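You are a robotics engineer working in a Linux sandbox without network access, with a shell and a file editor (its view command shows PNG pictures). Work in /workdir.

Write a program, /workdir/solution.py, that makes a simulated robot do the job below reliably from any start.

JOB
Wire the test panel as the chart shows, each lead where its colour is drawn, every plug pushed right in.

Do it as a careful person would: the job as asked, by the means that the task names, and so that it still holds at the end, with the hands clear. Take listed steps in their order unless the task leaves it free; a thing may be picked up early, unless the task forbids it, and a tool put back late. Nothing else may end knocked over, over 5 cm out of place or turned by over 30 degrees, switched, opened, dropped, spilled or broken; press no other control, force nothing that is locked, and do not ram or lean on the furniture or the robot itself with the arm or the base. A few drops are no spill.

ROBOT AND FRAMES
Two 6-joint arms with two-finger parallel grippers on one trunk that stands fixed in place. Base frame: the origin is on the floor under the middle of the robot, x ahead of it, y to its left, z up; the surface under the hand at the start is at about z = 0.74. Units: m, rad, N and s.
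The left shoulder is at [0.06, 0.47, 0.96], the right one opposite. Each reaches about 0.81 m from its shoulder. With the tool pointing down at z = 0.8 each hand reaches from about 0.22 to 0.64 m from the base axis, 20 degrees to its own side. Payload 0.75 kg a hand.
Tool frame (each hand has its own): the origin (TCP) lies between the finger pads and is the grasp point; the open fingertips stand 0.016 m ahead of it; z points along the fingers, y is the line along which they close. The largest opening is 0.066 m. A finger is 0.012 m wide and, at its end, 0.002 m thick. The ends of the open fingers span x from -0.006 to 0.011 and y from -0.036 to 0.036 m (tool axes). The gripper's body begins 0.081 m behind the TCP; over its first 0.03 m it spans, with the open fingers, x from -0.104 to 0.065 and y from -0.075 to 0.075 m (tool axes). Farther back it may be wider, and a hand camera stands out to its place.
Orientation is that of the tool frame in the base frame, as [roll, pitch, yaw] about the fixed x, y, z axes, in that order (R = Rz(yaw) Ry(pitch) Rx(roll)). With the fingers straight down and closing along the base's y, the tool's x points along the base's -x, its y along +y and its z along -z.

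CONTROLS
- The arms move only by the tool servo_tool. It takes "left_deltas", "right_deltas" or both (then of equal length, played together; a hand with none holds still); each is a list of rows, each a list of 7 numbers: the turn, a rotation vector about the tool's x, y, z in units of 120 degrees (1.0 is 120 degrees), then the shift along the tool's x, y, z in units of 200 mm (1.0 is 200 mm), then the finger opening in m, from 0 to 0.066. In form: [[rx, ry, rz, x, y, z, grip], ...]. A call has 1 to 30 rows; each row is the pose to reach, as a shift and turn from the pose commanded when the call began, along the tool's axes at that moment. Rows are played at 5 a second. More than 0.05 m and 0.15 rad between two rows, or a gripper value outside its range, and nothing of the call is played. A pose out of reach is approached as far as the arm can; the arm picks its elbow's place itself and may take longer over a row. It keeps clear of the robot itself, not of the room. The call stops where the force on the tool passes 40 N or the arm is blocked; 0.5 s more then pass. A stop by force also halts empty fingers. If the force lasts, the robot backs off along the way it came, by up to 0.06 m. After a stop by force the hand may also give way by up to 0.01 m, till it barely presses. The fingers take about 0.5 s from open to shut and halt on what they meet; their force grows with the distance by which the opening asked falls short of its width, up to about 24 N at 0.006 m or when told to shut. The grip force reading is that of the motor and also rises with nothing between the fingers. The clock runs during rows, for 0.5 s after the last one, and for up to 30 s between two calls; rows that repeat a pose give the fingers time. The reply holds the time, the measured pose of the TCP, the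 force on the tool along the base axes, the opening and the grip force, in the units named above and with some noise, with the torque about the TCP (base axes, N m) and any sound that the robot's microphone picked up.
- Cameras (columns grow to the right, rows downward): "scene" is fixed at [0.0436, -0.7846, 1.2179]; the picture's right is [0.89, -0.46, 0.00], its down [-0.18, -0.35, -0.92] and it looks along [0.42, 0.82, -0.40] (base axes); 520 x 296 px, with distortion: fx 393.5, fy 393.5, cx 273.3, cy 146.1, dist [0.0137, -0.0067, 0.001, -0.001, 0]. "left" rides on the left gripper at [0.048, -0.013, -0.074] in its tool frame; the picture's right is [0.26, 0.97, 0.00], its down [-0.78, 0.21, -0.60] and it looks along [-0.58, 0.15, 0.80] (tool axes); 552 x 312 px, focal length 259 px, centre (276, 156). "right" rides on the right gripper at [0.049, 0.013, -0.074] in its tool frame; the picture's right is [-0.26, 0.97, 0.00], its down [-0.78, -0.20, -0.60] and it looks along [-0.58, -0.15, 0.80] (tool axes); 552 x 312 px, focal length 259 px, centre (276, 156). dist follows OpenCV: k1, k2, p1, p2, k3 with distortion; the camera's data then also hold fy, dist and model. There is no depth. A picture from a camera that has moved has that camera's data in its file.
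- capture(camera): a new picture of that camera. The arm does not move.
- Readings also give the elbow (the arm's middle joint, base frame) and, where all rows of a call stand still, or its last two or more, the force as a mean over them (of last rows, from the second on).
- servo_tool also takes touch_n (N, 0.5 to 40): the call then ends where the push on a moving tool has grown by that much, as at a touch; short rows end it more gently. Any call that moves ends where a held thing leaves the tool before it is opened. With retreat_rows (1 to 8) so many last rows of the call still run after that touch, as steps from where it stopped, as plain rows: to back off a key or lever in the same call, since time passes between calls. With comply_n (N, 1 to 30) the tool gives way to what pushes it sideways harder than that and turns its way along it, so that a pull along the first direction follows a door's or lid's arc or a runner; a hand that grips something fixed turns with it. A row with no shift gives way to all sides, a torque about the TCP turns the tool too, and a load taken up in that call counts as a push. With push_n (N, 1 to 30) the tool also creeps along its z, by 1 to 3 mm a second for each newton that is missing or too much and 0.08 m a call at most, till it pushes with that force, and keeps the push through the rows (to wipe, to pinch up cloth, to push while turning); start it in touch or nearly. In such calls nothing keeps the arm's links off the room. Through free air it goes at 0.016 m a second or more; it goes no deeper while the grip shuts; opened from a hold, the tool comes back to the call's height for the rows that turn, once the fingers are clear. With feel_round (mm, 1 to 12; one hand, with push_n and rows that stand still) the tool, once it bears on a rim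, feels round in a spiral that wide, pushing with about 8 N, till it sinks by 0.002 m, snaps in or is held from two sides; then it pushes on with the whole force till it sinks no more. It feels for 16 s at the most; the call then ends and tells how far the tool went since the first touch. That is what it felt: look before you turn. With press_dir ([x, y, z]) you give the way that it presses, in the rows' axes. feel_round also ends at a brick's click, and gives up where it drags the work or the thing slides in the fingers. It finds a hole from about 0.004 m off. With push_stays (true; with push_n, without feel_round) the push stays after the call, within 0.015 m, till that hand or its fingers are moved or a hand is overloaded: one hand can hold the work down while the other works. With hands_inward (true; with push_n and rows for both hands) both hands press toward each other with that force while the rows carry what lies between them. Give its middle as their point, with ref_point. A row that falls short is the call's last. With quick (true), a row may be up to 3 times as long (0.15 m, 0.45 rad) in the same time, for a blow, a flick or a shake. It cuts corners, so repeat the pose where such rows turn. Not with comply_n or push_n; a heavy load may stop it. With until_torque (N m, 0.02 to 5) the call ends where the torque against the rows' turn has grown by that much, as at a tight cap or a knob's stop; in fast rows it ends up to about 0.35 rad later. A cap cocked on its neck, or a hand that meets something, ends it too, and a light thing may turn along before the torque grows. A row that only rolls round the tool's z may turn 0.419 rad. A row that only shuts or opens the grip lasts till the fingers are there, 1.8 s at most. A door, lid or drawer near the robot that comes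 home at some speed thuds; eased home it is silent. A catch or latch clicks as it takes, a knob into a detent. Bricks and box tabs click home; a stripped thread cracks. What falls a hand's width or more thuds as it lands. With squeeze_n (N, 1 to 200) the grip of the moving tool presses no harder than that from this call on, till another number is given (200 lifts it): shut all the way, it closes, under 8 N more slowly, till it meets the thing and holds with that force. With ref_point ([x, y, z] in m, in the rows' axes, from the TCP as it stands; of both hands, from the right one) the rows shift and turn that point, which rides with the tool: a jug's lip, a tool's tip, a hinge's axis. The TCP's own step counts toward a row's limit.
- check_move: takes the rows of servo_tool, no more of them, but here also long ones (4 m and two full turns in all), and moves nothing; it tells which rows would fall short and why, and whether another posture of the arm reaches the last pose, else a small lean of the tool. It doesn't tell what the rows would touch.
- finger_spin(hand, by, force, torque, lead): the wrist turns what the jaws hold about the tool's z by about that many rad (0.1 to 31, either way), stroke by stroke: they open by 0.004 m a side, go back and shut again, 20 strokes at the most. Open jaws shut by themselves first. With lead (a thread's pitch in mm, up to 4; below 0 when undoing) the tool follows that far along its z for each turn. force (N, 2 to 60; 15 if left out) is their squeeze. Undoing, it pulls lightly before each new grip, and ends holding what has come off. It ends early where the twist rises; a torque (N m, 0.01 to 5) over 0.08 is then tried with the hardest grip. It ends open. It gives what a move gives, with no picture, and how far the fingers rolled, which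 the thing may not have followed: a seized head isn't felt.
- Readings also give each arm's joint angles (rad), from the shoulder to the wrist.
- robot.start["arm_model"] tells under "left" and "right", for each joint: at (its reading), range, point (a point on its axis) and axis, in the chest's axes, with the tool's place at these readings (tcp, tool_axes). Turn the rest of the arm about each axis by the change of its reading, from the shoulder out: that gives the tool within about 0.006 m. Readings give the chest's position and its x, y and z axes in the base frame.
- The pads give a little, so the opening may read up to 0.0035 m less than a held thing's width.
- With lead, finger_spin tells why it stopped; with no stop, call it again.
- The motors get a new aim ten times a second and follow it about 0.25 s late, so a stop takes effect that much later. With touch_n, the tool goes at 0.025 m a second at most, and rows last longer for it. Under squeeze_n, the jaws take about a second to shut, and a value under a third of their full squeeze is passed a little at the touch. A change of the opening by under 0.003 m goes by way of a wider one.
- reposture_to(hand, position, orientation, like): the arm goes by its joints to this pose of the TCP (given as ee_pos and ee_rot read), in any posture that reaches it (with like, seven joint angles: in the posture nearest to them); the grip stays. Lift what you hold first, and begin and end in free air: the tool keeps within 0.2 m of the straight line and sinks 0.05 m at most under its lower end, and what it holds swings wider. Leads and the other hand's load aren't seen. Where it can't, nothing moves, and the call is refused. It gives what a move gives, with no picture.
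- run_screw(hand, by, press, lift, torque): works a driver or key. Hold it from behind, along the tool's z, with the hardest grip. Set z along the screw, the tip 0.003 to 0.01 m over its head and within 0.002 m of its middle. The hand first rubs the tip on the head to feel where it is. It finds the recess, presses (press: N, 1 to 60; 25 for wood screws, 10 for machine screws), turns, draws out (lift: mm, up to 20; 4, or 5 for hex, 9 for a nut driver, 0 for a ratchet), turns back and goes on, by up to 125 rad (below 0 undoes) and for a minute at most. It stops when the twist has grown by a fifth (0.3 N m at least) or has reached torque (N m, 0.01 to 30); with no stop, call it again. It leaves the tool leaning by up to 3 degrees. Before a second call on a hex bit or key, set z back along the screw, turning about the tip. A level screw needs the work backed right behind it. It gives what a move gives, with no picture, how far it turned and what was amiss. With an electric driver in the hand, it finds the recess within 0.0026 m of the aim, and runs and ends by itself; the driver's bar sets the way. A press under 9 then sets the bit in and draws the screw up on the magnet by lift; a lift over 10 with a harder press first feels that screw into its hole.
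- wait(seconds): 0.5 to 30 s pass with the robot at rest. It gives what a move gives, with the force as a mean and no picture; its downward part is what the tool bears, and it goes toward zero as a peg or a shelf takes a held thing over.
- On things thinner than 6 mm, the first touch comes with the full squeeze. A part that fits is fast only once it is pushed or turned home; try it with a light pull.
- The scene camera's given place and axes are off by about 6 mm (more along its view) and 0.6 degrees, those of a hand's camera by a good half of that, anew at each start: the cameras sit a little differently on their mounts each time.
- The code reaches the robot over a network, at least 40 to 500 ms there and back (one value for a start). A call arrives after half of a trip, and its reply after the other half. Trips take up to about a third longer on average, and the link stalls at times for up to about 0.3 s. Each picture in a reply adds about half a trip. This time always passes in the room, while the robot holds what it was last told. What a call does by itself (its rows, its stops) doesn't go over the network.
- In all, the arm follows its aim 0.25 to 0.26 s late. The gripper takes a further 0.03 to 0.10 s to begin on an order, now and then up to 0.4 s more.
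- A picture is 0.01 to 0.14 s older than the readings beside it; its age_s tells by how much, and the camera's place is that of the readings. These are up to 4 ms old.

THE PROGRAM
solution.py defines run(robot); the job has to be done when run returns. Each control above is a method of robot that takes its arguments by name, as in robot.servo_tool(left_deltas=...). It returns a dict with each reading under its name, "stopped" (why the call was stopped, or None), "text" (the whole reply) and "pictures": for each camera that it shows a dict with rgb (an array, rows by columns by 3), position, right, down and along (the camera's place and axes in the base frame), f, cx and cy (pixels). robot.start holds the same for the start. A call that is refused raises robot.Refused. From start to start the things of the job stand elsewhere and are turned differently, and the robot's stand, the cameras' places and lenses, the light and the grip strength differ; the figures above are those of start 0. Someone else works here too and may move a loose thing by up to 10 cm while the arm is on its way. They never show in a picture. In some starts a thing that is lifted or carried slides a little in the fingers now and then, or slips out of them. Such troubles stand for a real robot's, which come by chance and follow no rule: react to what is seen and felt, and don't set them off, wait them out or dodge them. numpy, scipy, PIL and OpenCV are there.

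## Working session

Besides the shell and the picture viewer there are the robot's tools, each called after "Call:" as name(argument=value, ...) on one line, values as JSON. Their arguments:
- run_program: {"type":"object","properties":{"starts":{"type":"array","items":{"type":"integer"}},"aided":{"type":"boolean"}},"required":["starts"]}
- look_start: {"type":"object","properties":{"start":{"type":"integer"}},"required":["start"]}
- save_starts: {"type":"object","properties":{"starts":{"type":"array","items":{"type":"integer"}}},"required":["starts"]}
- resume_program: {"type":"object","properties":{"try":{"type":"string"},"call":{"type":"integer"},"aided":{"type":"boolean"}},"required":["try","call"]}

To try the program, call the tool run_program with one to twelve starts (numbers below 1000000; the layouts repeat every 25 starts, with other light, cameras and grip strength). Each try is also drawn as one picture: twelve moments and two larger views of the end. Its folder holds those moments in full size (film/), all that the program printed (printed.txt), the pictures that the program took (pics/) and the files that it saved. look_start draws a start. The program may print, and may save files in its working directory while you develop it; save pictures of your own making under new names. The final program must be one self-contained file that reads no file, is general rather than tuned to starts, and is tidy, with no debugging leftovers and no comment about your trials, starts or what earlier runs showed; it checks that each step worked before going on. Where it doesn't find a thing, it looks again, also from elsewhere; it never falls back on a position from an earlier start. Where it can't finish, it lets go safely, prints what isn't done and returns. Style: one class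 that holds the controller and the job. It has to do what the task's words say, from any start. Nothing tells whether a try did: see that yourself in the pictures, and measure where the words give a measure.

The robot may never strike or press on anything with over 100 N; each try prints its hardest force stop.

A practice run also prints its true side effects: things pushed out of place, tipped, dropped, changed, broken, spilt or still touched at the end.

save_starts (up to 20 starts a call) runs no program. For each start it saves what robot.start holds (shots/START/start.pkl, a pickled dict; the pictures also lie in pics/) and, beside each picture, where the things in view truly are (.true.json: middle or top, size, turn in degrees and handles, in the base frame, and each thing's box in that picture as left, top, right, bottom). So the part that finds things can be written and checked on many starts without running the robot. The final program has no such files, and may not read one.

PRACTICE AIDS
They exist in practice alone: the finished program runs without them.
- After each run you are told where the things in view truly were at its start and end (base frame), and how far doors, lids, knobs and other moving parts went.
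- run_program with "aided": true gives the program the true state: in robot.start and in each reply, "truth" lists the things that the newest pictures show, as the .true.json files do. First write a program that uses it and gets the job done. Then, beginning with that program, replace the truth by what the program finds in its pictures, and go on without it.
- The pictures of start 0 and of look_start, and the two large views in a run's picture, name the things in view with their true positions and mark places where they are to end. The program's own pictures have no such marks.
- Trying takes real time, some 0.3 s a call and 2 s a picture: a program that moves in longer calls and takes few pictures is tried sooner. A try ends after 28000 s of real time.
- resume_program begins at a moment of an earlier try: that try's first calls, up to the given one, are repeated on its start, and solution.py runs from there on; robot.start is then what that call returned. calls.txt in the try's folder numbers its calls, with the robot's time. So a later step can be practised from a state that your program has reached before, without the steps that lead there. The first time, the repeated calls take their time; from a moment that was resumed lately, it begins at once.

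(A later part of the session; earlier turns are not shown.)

```bash
cd /workdir; sed -n 560,1130p wiring.py
```

```text
    def calibrate(self, views):
        """Fits the panel's place and both arms' errors to the sockets and fingers seen."""
        outlines = {hand: self.finger_outline([v for v in views if v.arm.name == hand])
                    for hand in HANDS}
        size = len(CALIBRATION)

        def residuals(x):
            out = []
            for k, hand in enumerate(HANDS):
                arm, calibration = self.arms[hand], x[4 + k * size:4 + (k + 1) * size]
                for view in views:
                    if view.arm is arm and view.rings:
                        view.position, view.axes = self.camera_at(arm, view.q, calibration)
                        uv = self.project(view, self.on_panel(SOCKETS[view.rings[0]], x[:4]))
                        out.append((uv - view.rings[1]).ravel() * 3 / np.sqrt(len(uv)))
                points, normals, places = outlines[hand]
                local = self.hand_view(next(v for v in views if v.arm is arm))
                local.position, local.axes = self.camera_mount(arm, calibration)
                out.append(((self.project(local, points) - places) * normals).sum(axis=1) * 0.7)
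                out.append(calibration / CALIBRATION)
            return np.concatenate(out)

        fit = least_squares(residuals, np.r_[self.panel, np.zeros(2 * size)], loss="soft_l1",
                            x_scale=np.r_[[0.01] * 4, CALIBRATION, CALIBRATION], max_nfev=30)
        self.note("calibrated", fit.x[:4], np.sqrt(np.mean(fit.fun ** 2)), np.abs(fit.fun).max())
        if np.sqrt(np.mean(fit.fun ** 2)) > 0.8:
            raise Trouble("the pictures of the panel do not agree")
        self.panel = fit.x[:4]
        for k, hand in enumerate(HANDS):
            part = slice(4 + k * size, 4 + (k + 1) * size)
            self.arms[hand].calibration = fit.x[part].copy()
            self.arms[hand].spread = 4 * np.linalg.inv(fit.jac[:, part].T @ fit.jac[:, part])
        for view in views:
            view.position, view.axes = self.camera_at(view.arm, view.q)
            if view.rings:
                self.place_view(view, self.on_panel(SOCKETS[view.rings[0]]), view.rings[1],
                                np.diag([0.002] * 3 + [0.01] * 3) ** 2)

    def place_view(self, view, points, uv, spread, start=None):
        """Shifts a picture's camera so that known points fall on their pixels."""
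        shift, prior = np.zeros(6) if start is None else start, np.linalg.inv(spread)
        for softness in (4.0, 2.0, 1.0, 0.5, 0.4, 0.4):
            base = self.project(view, points, shift)
            jacobian = np.stack([(self.project(view, points, shift + d) - base).ravel() / 1e-5
                                 for d in np.eye(6) * 1e-5], axis=1)
            gaps = np.linalg.norm(uv - base, axis=1)
            weights = np.repeat(1 / (1 + (gaps / softness) ** 2) ** 2, 2) / (0.6 * softness) ** 2
            information = jacobian.T * weights @ jacobian + prior
            shift += np.linalg.solve(information,
                                     jacobian.T * weights @ (uv - base).ravel() - prior @ shift)
        view.position, view.axes = view.position + shift[:3], turn(shift[3:]) @ view.axes
        return shift, np.linalg.inv(information), gaps < 0.9

    def face_points(self):
        x, y = np.meshgrid(*(np.arange(-half, half, TEXEL) for half in FACE), indexing="ij")
        return np.stack([x, y, np.zeros_like(x)], axis=-1)

    def learn_texture(self, views):
        """Joins the pictures to a flat map of the panel's print, and picks marks on it."""
        points = self.on_panel(self.face_points())
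        layers, weights = [], []
        for view in views:
            uv = self.project(view, points)
            flat = sample(view.grey, uv)
            free = cv2.erode((self.inside(view, uv) & (sample(
                self.finger_mask(view).astype(np.float32), uv) == 0)).astype(np.uint8), np.ones((9, 9)))
            paper = cv2.GaussianBlur(cv2.morphologyEx(flat, cv2.MORPH_CLOSE, np.ones((41, 41))), (0, 0), 6)
            layers.append(flat / (paper + 1))
            sight = view.position - points
            weights.append(free * (sight[..., 2] / np.linalg.norm(sight, axis=2) ** 3) ** 2)
        layers, weights = np.array(layers), np.array(weights)
        order = layers.argsort(axis=0)
        share = np.take_along_axis(weights, order, 0).cumsum(axis=0)
        median = np.take_along_axis(np.take_along_axis(layers, order, 0),
                                    (share >= share[-1] / 2).argmax(axis=0)[None], 0)
        weights = weights * np.exp(-((layers - median) / 0.25) ** 2)
        total = weights.sum(axis=0)
        self.texture = np.where(total > 0, (layers * weights).sum(axis=0) / (total + 1e-12),
                                1).astype(np.float32)
        usable = cv2.erode((total > 0).astype(np.uint8), np.ones((37, 37)), borderValue=0)
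        for socket in SOCKETS:
            cv2.circle(usable, tuple(int(v) for v in ((socket[:2] + FACE) / TEXEL)[::-1]), 24, 0, -1)
        corners = cv2.goodFeaturesToTrack(cv2.GaussianBlur(self.texture, (0, 0), 1.5), 70, 0.04, 20,
                                          mask=usable, blockSize=17)[:, 0, ::-1]
        self.marks = np.vstack([SOCKETS, np.c_[corners * TEXEL - FACE, np.zeros(len(corners))]])

    def match_marks(self, view, reach):
        """Finds the panel's marks within some pixels of where they are expected."""
        height, width = view.grey.shape
        corners = np.array([[0, 0], [0.05, 0], [0.05, 0.05], [0, 0.05]])
        centre = np.clip(((self.on_level(view, [width / 2, height / 8], self.panel[2])[0]
                           - self.panel[:3]) @ about_z(self.panel[3]))[:2], -FACE, FACE)
        local = (self.on_panel(np.c_[corners + centre, np.zeros(4)]) - view.position) @ view.axes
        plane = np.c_[(local[1] - local[0]) / 0.05, (local[3] - local[0]) / 0.05, local[0]]
        plane = plane @ [[0, TEXEL, -FACE[0] - centre[0]], [TEXEL, 0, -FACE[1] - centre[1]], [0, 0, 1]]
        lens = np.array([[3 * view.f, 0, 3 * view.centre[0] + 1], [0, 3 * view.f, 3 * view.centre[1] + 1],
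                         [0, 0, 1]])
        drawn = cv2.warpPerspective(self.texture, lens @ plane, (3 * width, 3 * height), borderValue=1)
        drawn = cv2.GaussianBlur(cv2.resize(drawn, (width, height), interpolation=cv2.INTER_AREA), (0, 0), 0.8)
        grey = cv2.GaussianBlur(view.grey, (0, 0), 0.6)
        covered = self.finger_mask(view)
        points, places = [], []
        for number, point in enumerate(self.on_panel(self.marks)):
            sight = view.position - point
            depth = -sight @ view.axes[:, 2]
            if number in self.seated or depth < 0.04 or sight[2] < 0.2 * np.linalg.norm(sight):
                continue
            uv = self.project(view, point)
            box = self.project(view, point + 0.009 * np.array([[1, 0, 0], [0, 1, 0], [0.7, 0.7, 0], [0.7, -0.7, 0]]))
            a, b = np.clip(np.abs(box - uv).max(axis=0), 5, 26).astype(int)
            u, v = np.round(uv).astype(int)
            if not (a < u < width - a - 1 and b < v < height - b - 1) \
                    or covered[v - b:v + b + 1, u - a:u + a + 1].mean() > 0.1:
                continue
            left, top = max(u - a - reach, 0), max(v - b - reach, 0)
            score = cv2.matchTemplate(grey[top:v + b + reach + 1, left:u + a + reach + 1],
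                                      drawn[v - b:v + b + 1, u - a:u + a + 1], cv2.TM_CCOEFF_NORMED)
            _, best, _, (i, j) = cv2.minMaxLoc(score)
            if best > 0.72 and 0 < i < score.shape[1] - 1 and 0 < j < score.shape[0] - 1:
                patch = score[j - 1:j + 2, i - 1:i + 2]
                slope = np.array([patch[1, 2] - patch[1, 0], patch[2, 1] - patch[0, 1]]) / 2
                cross = (patch[2, 2] + patch[0, 0] - patch[0, 2] - patch[2, 0]) / 4
                bend = np.array([[patch[1, 2] + patch[1, 0] - 2 * best, cross],
                                 [cross, patch[2, 1] + patch[0, 1] - 2 * best]]) - 1e-4 * np.eye(2)
                fine = np.clip(-np.linalg.solve(bend, slope), -1, 1)
                points.append(point)
                places.append(uv + [left + i + a - u, top + j + b - v] + fine)
        return np.array(points).reshape(-1, 3), np.array(places).reshape(-1, 2)

    def fix_on_panel(self, view):
        """Places a picture by the panel's print, and lets the arm's model learn from it."""
        arm = view.arm
        guess = (view.position, view.axes)
        columns = []
        for change in np.diag(CALIBRATION * 1e-3):
            position, axes = self.camera_at(arm, view.q, arm.calibration + change)
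            columns.append(np.r_[position - guess[0], turn_of(axes @ guess[1].T)] / change.max())
        jacobian = np.array(columns).T
        spread = jacobian @ arm.spread @ jacobian.T + np.diag([0.0015] * 3 + [0.007] * 3) ** 2
        points, uv = next(filter(None, (self.agreeing_marks(view, reach, 4 * spread) for reach in (14, 32))), ([], []))
        start = np.r_[view.position - guess[0], turn_of(view.axes @ guess[1].T)]
        view.position, view.axes = guess
        if not len(points):
            return False
        shift, remaining, good = self.place_view(view, points, uv, spread, start)
        if good.sum() < max(3, 0.6 * len(good)):
            view.position, view.axes = guess
            return False
        gain = arm.spread @ jacobian.T @ np.linalg.inv(spread)
        trust = min(1, 12 / (shift @ np.linalg.solve(spread, shift)))
        arm.calibration = arm.calibration + 0.5 * trust * gain @ shift
        arm.spread = arm.spread - 0.3 * trust * gain @ (spread - remaining) @ gain.T
        self.note("fix", arm.name, good.sum(), len(points), 1000 * shift[:3], np.degrees(shift[3:]),
                  np.sqrt(np.mean((self.project(view, points) - uv) ** 2)))
        return True

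    def agreeing_marks(self, view, reach, spread):
        """Turns a picture's camera onto the marks found within a reach; gives those that agree, or None."""
        guess = (view.position, view.axes)
        points, uv = self.match_marks(view, reach)
        gaps = uv - self.project(view, points)
        votes = np.linalg.norm(gaps[:, None] - gaps, axis=2) < 4
        if len(points) >= 4 and votes.sum(axis=1).max() >= 4:
            agreed = votes[votes.sum(axis=1).argmax()]
            ray = unit(self.rays(view, uv[agreed])).mean(axis=0)
            view.axes = turn(np.cross(ray, unit(points[agreed] - view.position).mean(axis=0))) @ view.axes
            self.place_view(view, points, uv, spread)
            points, uv = self.match_marks(view, 4)
            if len(points) >= 4:
                self.place_view(view, points, uv, spread)
                good = np.linalg.norm(self.project(view, points) - uv, axis=1) < 1.2
                if good.sum() >= max(4, 0.55 * len(good)):
                    return points[good], uv[good]
        view.position, view.axes = guess
        return None

    def fix_by_few(self, view):
        """Places a picture as the last one was, corrected by whatever marks it shows."""
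        position, axes = self.tool(view.arm)
        offset, mounting = self.camera_mount(view.arm)
        view.position, view.axes = guess = position + axes @ offset, axes @ mounting
        points, uv = self.match_marks(view, 9)
        if len(points) >= 2:
            good = self.place_view(view, points, uv, np.diag([0.001] * 3 + [0.004] * 3) ** 2)[2]
            self.note("few", view.arm.name, good.sum(), len(good), 1000 * (view.position - guess[0]))
            if good.sum() >= max(2, 0.6 * len(good)):
                return True
        view.position, view.axes = guess
        return False

    def follow_panel(self, view):
        """Searches a picture for the panel, if it should show it well; tells if it has found it moved."""
        marks = self.on_panel(self.marks)
        if (~self.hidden(view, marks + 0.001 * UP) & (unit(view.position - marks)[:, 2] > 0.3)).sum() < 12:
            return False
        cell, old, guess = 4 * TEXEL, self.panel, (view.position, view.axes)
        x, y = np.meshgrid(*(np.arange(-half - 0.14, half + 0.14, cell / 2) for half in FACE), indexing="ij")
        points = self.on_panel(np.stack([x, y, 0 * x], axis=-1))
        seen = ~self.hidden(view, points + 0.001 * UP) & (unit(view.position - points)[..., 2] > 0.25)
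        flat = sample(view.grey, self.project(view, points))
        flat /= cv2.morphologyEx(flat, cv2.MORPH_CLOSE, np.ones((21, 21))) + 20

        def detail(image, scale):
            image = cv2.resize(image, None, fx=scale, fy=scale, interpolation=cv2.INTER_AREA)
            return cv2.GaussianBlur(image, (0, 0), 1) - cv2.GaussianBlur(image, (0, 0), 4)

        flat = detail(flat, 0.5) * cv2.erode(cv2.resize(seen.astype(np.float32), None, fx=0.5, fy=0.5), np.ones((5, 5)))
        pattern, guesses = np.pad(detail(self.texture, 0.25), 20), []
        for yaw in range(-30, 31, 2):
            spin = cv2.getRotationMatrix2D((np.array(pattern.shape[::-1]) - 1) / 2, yaw, 1)
            score = cv2.matchTemplate(flat, cv2.warpAffine(pattern, spin, pattern.shape[::-1]), cv2.TM_CCORR)
            shift = (np.unravel_index(score.argmax(), score.shape) - (np.array(score.shape) - 1) / 2) * cell
            guesses.append((score.max(), np.r_[self.on_panel(np.r_[shift, 0]), old[3] + np.radians(yaw)]))
        found = []
        for _, self.panel in sorted(guesses, key=lambda guess: -guess[0])[:3]:
            match = self.agreeing_marks(view, 14, np.diag([0.004] * 3 + [0.03] * 3) ** 2)
            view.position, view.axes = guess
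            if match and len(match[0]) >= 9:
                found.append(((match[0] - self.panel[:3]) @ about_z(self.panel[3]), match[1]))
        self.panel = old
        if found:
            local, uv = max(found, key=lambda match: len(match[0]))
            self.panel = old + np.insert(least_squares(lambda x: (self.project(
                view, self.on_panel(local, old + np.insert(x, 2, 0))) - uv).ravel(), np.zeros(3)).x, 2, 0)
            self.note("PANEL MOVED", self.panel - old, len(uv))
            if self.fix_on_panel(view):
                return True
        self.panel = old
        return False

    def park(self, arm):
        q = self.posture(arm, np.array([0.3, 0.38 * arm.side, 1.0]), leaning(0, 0), EASY)
        if self.texture is None:
            self.swing(arm, q)
        else:
            self.travel({arm.name: q})

    def look_from(self, arm, position, axes):
        """Takes a picture from a pose, or from the nearest one toward the shoulder in reach."""
        inward = unit((arm.shoulder - position) * [1, 1, 0])
        while not self.postures(arm, position, axes) and position @ inward < arm.shoulder @ inward:
            position = position + 0.01 * inward
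        self.swing(arm, self.posture(arm, position, axes, EASY))
        return self.look(arm)

    def survey(self):
        """Finds the panel, calibrates both arms on it and maps its print."""
< truncated lines 248-331 >
...< len(SOCKETS):
                continue
            colours = {number: np.median(seen[number], axis=0) for number in seen}
            gaps = sorted((np.linalg.norm(colours[a] - colours[b]), a, b)
                          for a in colours for b in colours if a < b)
            self.leads = []
            for gap, a, b in gaps:
                if gap < 40 and a in colours and b in colours:
                    colour = (colours.pop(a) + colours.pop(b)) / 2
                    self.leads.append(SimpleNamespace(sockets=(a, b), colour=colour.astype(np.float32),
                                                      white=colour.min() > 190, place=None))
            if not colours:
                return
        raise Trouble("the chart could not be read")

    def take_turn(self, hand):
        """Moves the other arm out of this one's way."""
        for arm in self.arms.values():
            if arm.name != hand and arm.side * self.tool(arm)[0][1] < 0.35:
                self.park(arm)
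        return self.arms[hand]

    # ---------------------------------------------------------------------- plugs

    def outline(self, view, tip, axis):
        """Pixels, outward normals and weights of the outline of plugs (the axis points rearward)."""
        along, radius, angle, end, weight = OUTLINE.T
        tip, axis = tip[..., None, :], axis[..., None, :]
        ahead = ((view.position - tip) * axis).sum(axis=-1)
        toward = view.position - tip - ahead[..., None] * axis
        distance = np.linalg.norm(toward, axis=-1)
        toward = toward / distance[..., None]
        aside = np.cross(axis, toward)
        angle = np.where(end == 0, np.sign(angle) * np.arccos(np.minimum(radius / distance, 1)),
                         np.where(end * (ahead - along) > 0, np.pi - angle, angle))[..., None]
        radial = np.cos(angle) * toward + np.sin(angle) * aside
        points = tip + along[:, None] * axis + radius[:, None] * radial
        tangent = np.where(end[:, None] == 0, axis, np.cross(axis, radial))
        uv = self.project(view, points)
        normals = unit((self.project(view, points + 1e-4 * tangent) - uv)[..., ::-1] * [1, -1] + 1e-9)
        outward = uv - self.project(view, tip + np.clip(along - end, PIN + 0.008, BARREL - 0.008)[:, None] * axis)
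        outward = np.where(end[:, None] == 0, self.project(view, points + 1e-4 * radial) - uv, outward)
        normals *= np.sign((normals * outward).sum(axis=-1, keepdims=True))
        past = np.clip(along, PIN, BARREL) - along
        hidden = (past * (ahead - along) > 0) & (np.abs(past) * distance < RADIUS * np.abs(ahead - along))
        return uv, normals, weight * ~hidden * self.inside(view, uv, 2)

    def outline_score(self, view, tip, axis, reach=1.5):
        """How much of such an outline the picture shows, from 0 to 1."""
        uv, normals, weights = self.outline(view, tip, axis)
        step = np.linalg.norm(sample(view.smooth, uv + reach * normals)
                              - sample(view.smooth, uv - reach * normals), axis=-1)
        return (weights * step / (step + 25)).sum(axis=-1) / OUTLINE[:, 4].sum()

    def fit_plug(self, views, tip, axis, spread):
        """Moves a guessed plug onto the edges in pictures.

        The spread is that of the barrel's middle and of the axis, as a 6 x 6 matrix.
        """
        start = np.r_[tip + MIDDLE * axis, axis]
        prior = np.linalg.inv(spread + 1e-12 * np.eye(6))
        prior[3:, 3:] += 1e4 * np.outer(axis, axis)
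        state, steps = start.copy(), np.arange(-6, 6.01, 0.5)
        for softness in (3.0, 2.0, 1.5, 1.0, 0.8, 0.6, 0.6):
            trials = state + np.vstack([np.zeros(6), 1e-5 * np.eye(6)])
            axes = unit(trials[:, 3:])
            information, pull, support = prior.copy(), prior @ (start - state), []
            for view in views:
                uv, normals, weights = self.outline(view, trials[:, :3] - MIDDLE * axes, axes)
                jacobian = ((uv[1:] - uv[0]) * normals[0]).sum(axis=-1).T / 1e-5
                profile = sample(view.smooth, uv[0, :, None] + steps[:, None] * normals[0, :, None])
                slope = np.linalg.norm(profile[:, 2:] - profile[:, :-2], axis=-1)
                peak = (slope[:, 1:-1] >= slope[:, 2:]) & (slope[:, 1:-1] >= slope[:, :-2])
                merit = peak * np.sqrt(slope[:, 1:-1]) * np.exp(-0.25 * (steps[2:-2] / softness) ** 2)
                best = merit.argmax(axis=1)
                a, b, c = (slope[np.arange(len(best)), best + k] for k in range(3))
                gaps = steps[best + 2] + np.clip(0.25 * (c - a) / (2 * b - a - c + 1e-6), -0.25, 0.25)
                sure = weights[0] * b ** 2 / (b ** 2 + 50) / (1 + (gaps / softness) ** 2) ** 2
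                information += jacobian.T * sure @ jacobian / softness ** 2
                pull += jacobian.T @ (sure * gaps) / softness ** 2
                support.append(sure.sum() / OUTLINE[:, 4].sum())
            state += np.linalg.solve(information, pull)
        axis = unit(state[3:])
        return SimpleNamespace(tip=state[:3] - MIDDLE * axis, middle=state[:3], axis=axis,
                               support=np.array(support), spread=np.linalg.inv(information))

    @staticmethod
    def colour_gap(pixels, colour, darkest):
        """How far pixels are from a colour in any light or shade."""
        shade = np.clip(pixels @ colour / (colour @ colour), darkest, 1.25)
        gap = pixels - shade[..., None] * colour
        gap -= np.clip(gap.mean(axis=-1, keepdims=True), 0, 12)
        return np.sqrt(np.einsum("...k,...k", gap, gap)) / (pixels.max(axis=-1) + 40)

    def likeness(self, view, lead, shaded=True):
        """For each pixel, how much it looks like a lead's colour and unlike the others; white in shade is dark grey."""
        pixels = view.smooth / view.arm.white
        if view.misfit is None:
            view.misfit = {other.sockets: self.colour_gap(pixels, other.colour, 0.33 if other.white else 0.15)
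                           for other in self.leads}
        own = self.colour_gap(pixels, lead.colour, 0.18) if shaded and lead.white else view.misfit[lead.sockets]
        rival = np.min([misfit for key, misfit in view.misfit.items() if key != lead.sockets], axis=0)
        like = np.exp(-(own / 0.13) ** 2) / (1 + np.exp(np.clip((own - rival) / 0.02 - 2, -9, 9)))
        return like.astype(np.float32)

    def behind_panel(self, eye, points):
        eye, points = ((p - self.panel[:3]) @ about_z(self.panel[3]) for p in (eye, points))
        share = np.clip(points[..., 2:] / (points[..., 2:] - eye[2] - 1e-9), 0, 1)
        crossing = np.abs(points + share * (eye - points))[..., :2]
        return (points[..., 2] < 0) & (crossing < FACE).all(axis=-1)

    def hidden(self, view, points):
        """Which points a picture cannot show, being outside it or behind a finger or the panel."""
        uv = self.project(view, points)
        return (~self.inside(view, uv, 2) | (sample(view.fingers, uv) > 0)
                | self.behind_panel(view.position, points))

    @staticmethod
    def find_bars(view, like):
        """Short bars of a colour: strength, pixel, angle and width of each, the strongest first."""
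        bars = []
        for width in (9, 12, 16, 21, 28):
            small, tone = (cv2.resize(image, None, fx=8 / width, fy=8 / width, interpolation=cv2.INTER_AREA)
                           for image in (view.smooth, like))
            tone = cv2.blur(tone, (5, 5))
            rows, columns = np.nonzero(tone > 0.35)
            if not len(rows):
                continue
            small = cv2.GaussianBlur(small, (0, 0), 0.8)
            spots = np.c_[columns, rows].astype(np.float32)
            angles = np.arange(12) * np.pi / 12
            strength = []
            for angle in angles:
                along, across = np.array([[np.cos(angle), np.sin(angle)], [-np.sin(angle), np.cos(angle)]])
                offsets = np.array([-3.5, 0, 3.5])[:, None, None] * along + np.array([-6, -2, 2, 6])[:, None] * across
                c = sample(small, spots[:, None, None] + offsets)
                gaps = c[:, :, [0, 0, 3, 3]] - c[:, :, [1, 2, 1, 2]]
                edge = np.sqrt(np.einsum("ijkl,ijkl->ijk", gaps, gaps).min(axis=2))
                strength.append((edge / (edge + 30)).mean(axis=1))
            merit = np.zeros(tone.shape, np.float32)
            merit[rows, columns] = np.max(strength, axis=0) * tone[rows, columns]
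            peaks = ((merit == cv2.dilate(merit, np.ones((7, 7)))) & (merit > 0.12))[rows, columns]
            bars += [(merit[rows[k], columns[k]], (spots[k] + 0.5) * width / 8 - 0.5,
                      angles[np.argmax([row[k] for row in strength])], width) for k in np.nonzero(peaks)[0]]
        return sorted(bars, key=lambda bar: -bar[0])

    def plug_merit(self, views, likes, middle, axis):
        """How well pictures bear out plugs of a colour, one number for each picture."""
        merits = []
        for view, like in zip(views, likes):
            aside = unit(np.cross(axis, view.position - middle))
            spots = np.array([(s, side) for s in (-0.009, 0, 0.009) for side in (-0.003, 0.003)]
                             + [(s - MIDDLE, 0) for s in (0.046, 0.05, 0.055, 0.004, 0.008, 0.011)])
            points = middle[:, None] + spots[:, :1] * axis[:, None] + spots[:, 1:] * aside[:, None]
            tone = sample(like, self.project(view, points))
            merit = tone[:, :6].mean(axis=1) * (self.outline_score(view, middle - MIDDLE * axis, axis)
                                                + 0.2 * (tone[:, 6:9] - tone[:, 9:]).mean(axis=1))
            merits.append(np.where(self.hidden(view, points[:, :6]).mean(axis=1) > 0.4, 0.15, merit))
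        return np.array(merits)

    def open_ground(self, lead, points):
        """Which places a lead's loose plug may have: not sunk, high up, on the chart or at a seated plug."""
        local = (points - self.panel[:3]) @ about_z(self.panel[3])
        ahead, aside, _ = ((points - self.chart[:3]) @ about_z(self.chart[3])).T
        low = np.where((np.abs(local[:, :2]) < FACE).all(axis=1), -0.003, -PANEL_HEIGHT - 0.014)
        free = (local[:, 2] > low) & (local[:, 2] < 0.08) & (ahead < np.where(np.abs(aside) < 0.25, 0.165, 0.25))
        for number, other in self.seated.items():
            away = np.linalg.norm(local - SOCKETS[number] - (MIDDLE - PIN) * UP, axis=1)
            free &= away > (0.024 if other is lead else 0.009)
        return free

    def find_plugs(self, views, lead):
        """Finds a lead's loose plugs in pictures from different places."""
        likes = [self.likeness(view, lead, False) * (view.fingers == 0) for view in views]
        floor = self.panel[2] - PANEL_HEIGHT
        guesses = []
        for view, like in zip(views, likes):
            count = 0
            for _, uv, angle, width in self.find_bars(view, like):
                ray = self.rays(view, uv)
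                middles = view.position + ray * (2 * RADIUS * view.f / width * np.arange(0.7, 1.5, 0.015))[:, None]
                middles = middles[self.open_ground(lead, middles)]
                if not len(middles):
                    continue
                tones = sum(np.where(self.hidden(v, middles), 0.4, sample(tone, self.project(v, middles)))
                            for v, tone in zip(views, likes)) - 0.2 * np.abs(middles[:, 2] - floor - RADIUS)
                middles = middles[np.argsort(-tones)[:12]]
                along = self.rays(view, uv + [np.cos(angle), np.sin(angle)]) - ray
                along = unit(along - unit(ray) * (along @ unit(ray)))
                swings = np.radians(np.r_[-60:61:20, 120:241:20])[:, None]
                axes = np.cos(swings) * along + np.sin(swings) * unit(ray)
                axes = axes[axes[:, 2] > -0.5]
                middles, axes = np.repeat(middles, len(axes), axis=0), np.tile(axes, (len(middles), 1))
                merits = self.plug_merit(views, likes, middles, axes).mean(axis=0)
                guesses.append((merits.max(), middles[merits.argmax()], axes[merits.argmax()]))
                count += 1
                if count == 12:
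                    break
        plugs = []
        for _, middle, axis in sorted(guesses, key=lambda guess: -guess[0])[:8]:
            trials = [self.refine_plug(views, likes, middle, way * axis, 0.004, 0.2) for way in (1, -1)]
            plugs.append(max(trials, key=lambda plug: plug.merit))
        found = []
        for plug in sorted(plugs, key=lambda plug: -plug.merit):
            if self.open_ground(lead, np.array([plug.middle, plug.middle + 0.005 * UP])).any() \
                    and all(np.linalg.norm(plug.middle - other.middle) > 0.011 for other in found):
                found.append(plug)
        return found

    def refine_plug(self, views, likes, middle, axis, shift, swing):
        """Searches round a guessed plug, then fits it to the edges; one picture alone hardly changes its distance."""
        random, sight = np.random.default_rng(0), unit(middle - views[0].position)
        scope = shift * (np.eye(3) - 0.85 * np.outer(sight, sight) * (len(views) == 1))
        for scale in (0.5, 0.25):
            steps = scale * random.normal(size=(2, 120, 3)) * (np.arange(120) > 0)[:, None]
            middles, axes = middle + steps[0] @ scope, unit(axis + steps[1] * swing)
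            best = self.plug_merit(views, likes, middles, axes).mean(axis=0).argmax()
            middle, axis = middles[best], axes[best]
        return self.fitted(views, likes, middle, axis, scope, swing * np.eye(3))

    def fitted(self, views, likes, middle, axis, shift, swing):
        """A guessed plug fitted to the pictures that show it, with its merit; shift and swing are 3 x 3 spreads."""
        showing = [view for view in views if not self.hidden(view, middle)] or views
        plug = self.fit_plug(showing, middle - MIDDLE * axis, axis, block_diag(shift @ shift, swing @ swing))
        plug.merits = self.plug_merit(views, likes, plug.middle[None], plug.axis[None])[:, 0]
        plug.merit = plug.merits.mean()
        return plug

    def laid_flat(self, views, likes, plug):
        """Lays a plug that was seen close to the mat or the face flat, unless the pictures speak against that."""
        floor = self.floor(plug.middle)
        rise = floor + RADIUS - plug.middle[2]
        if not -0.014 < rise < 0.03:
            return plug
        sight = unit(plug.middle - views[plug.merits.argmax()].position)
        axis = unit(plug.axis - sight * plug.axis[2] / sight[2])
        flat = max((self.fitted(views, likes, plug.middle + sight * rise / sight[2] + slide * axis, axis,
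                                np.diag([0.002, 0.002, 0.0002]), np.diag([0.04, 0.04, 0.002]))
                    for slide in (0, -0.002, 0.002, -0.005, 0.005)),
                   key=lambda other: other.merit + other.support.mean())
        sunk = max(floor + 0.001 - plug.middle[2] + 0.025 * abs(plug.axis[2]), 0)
```

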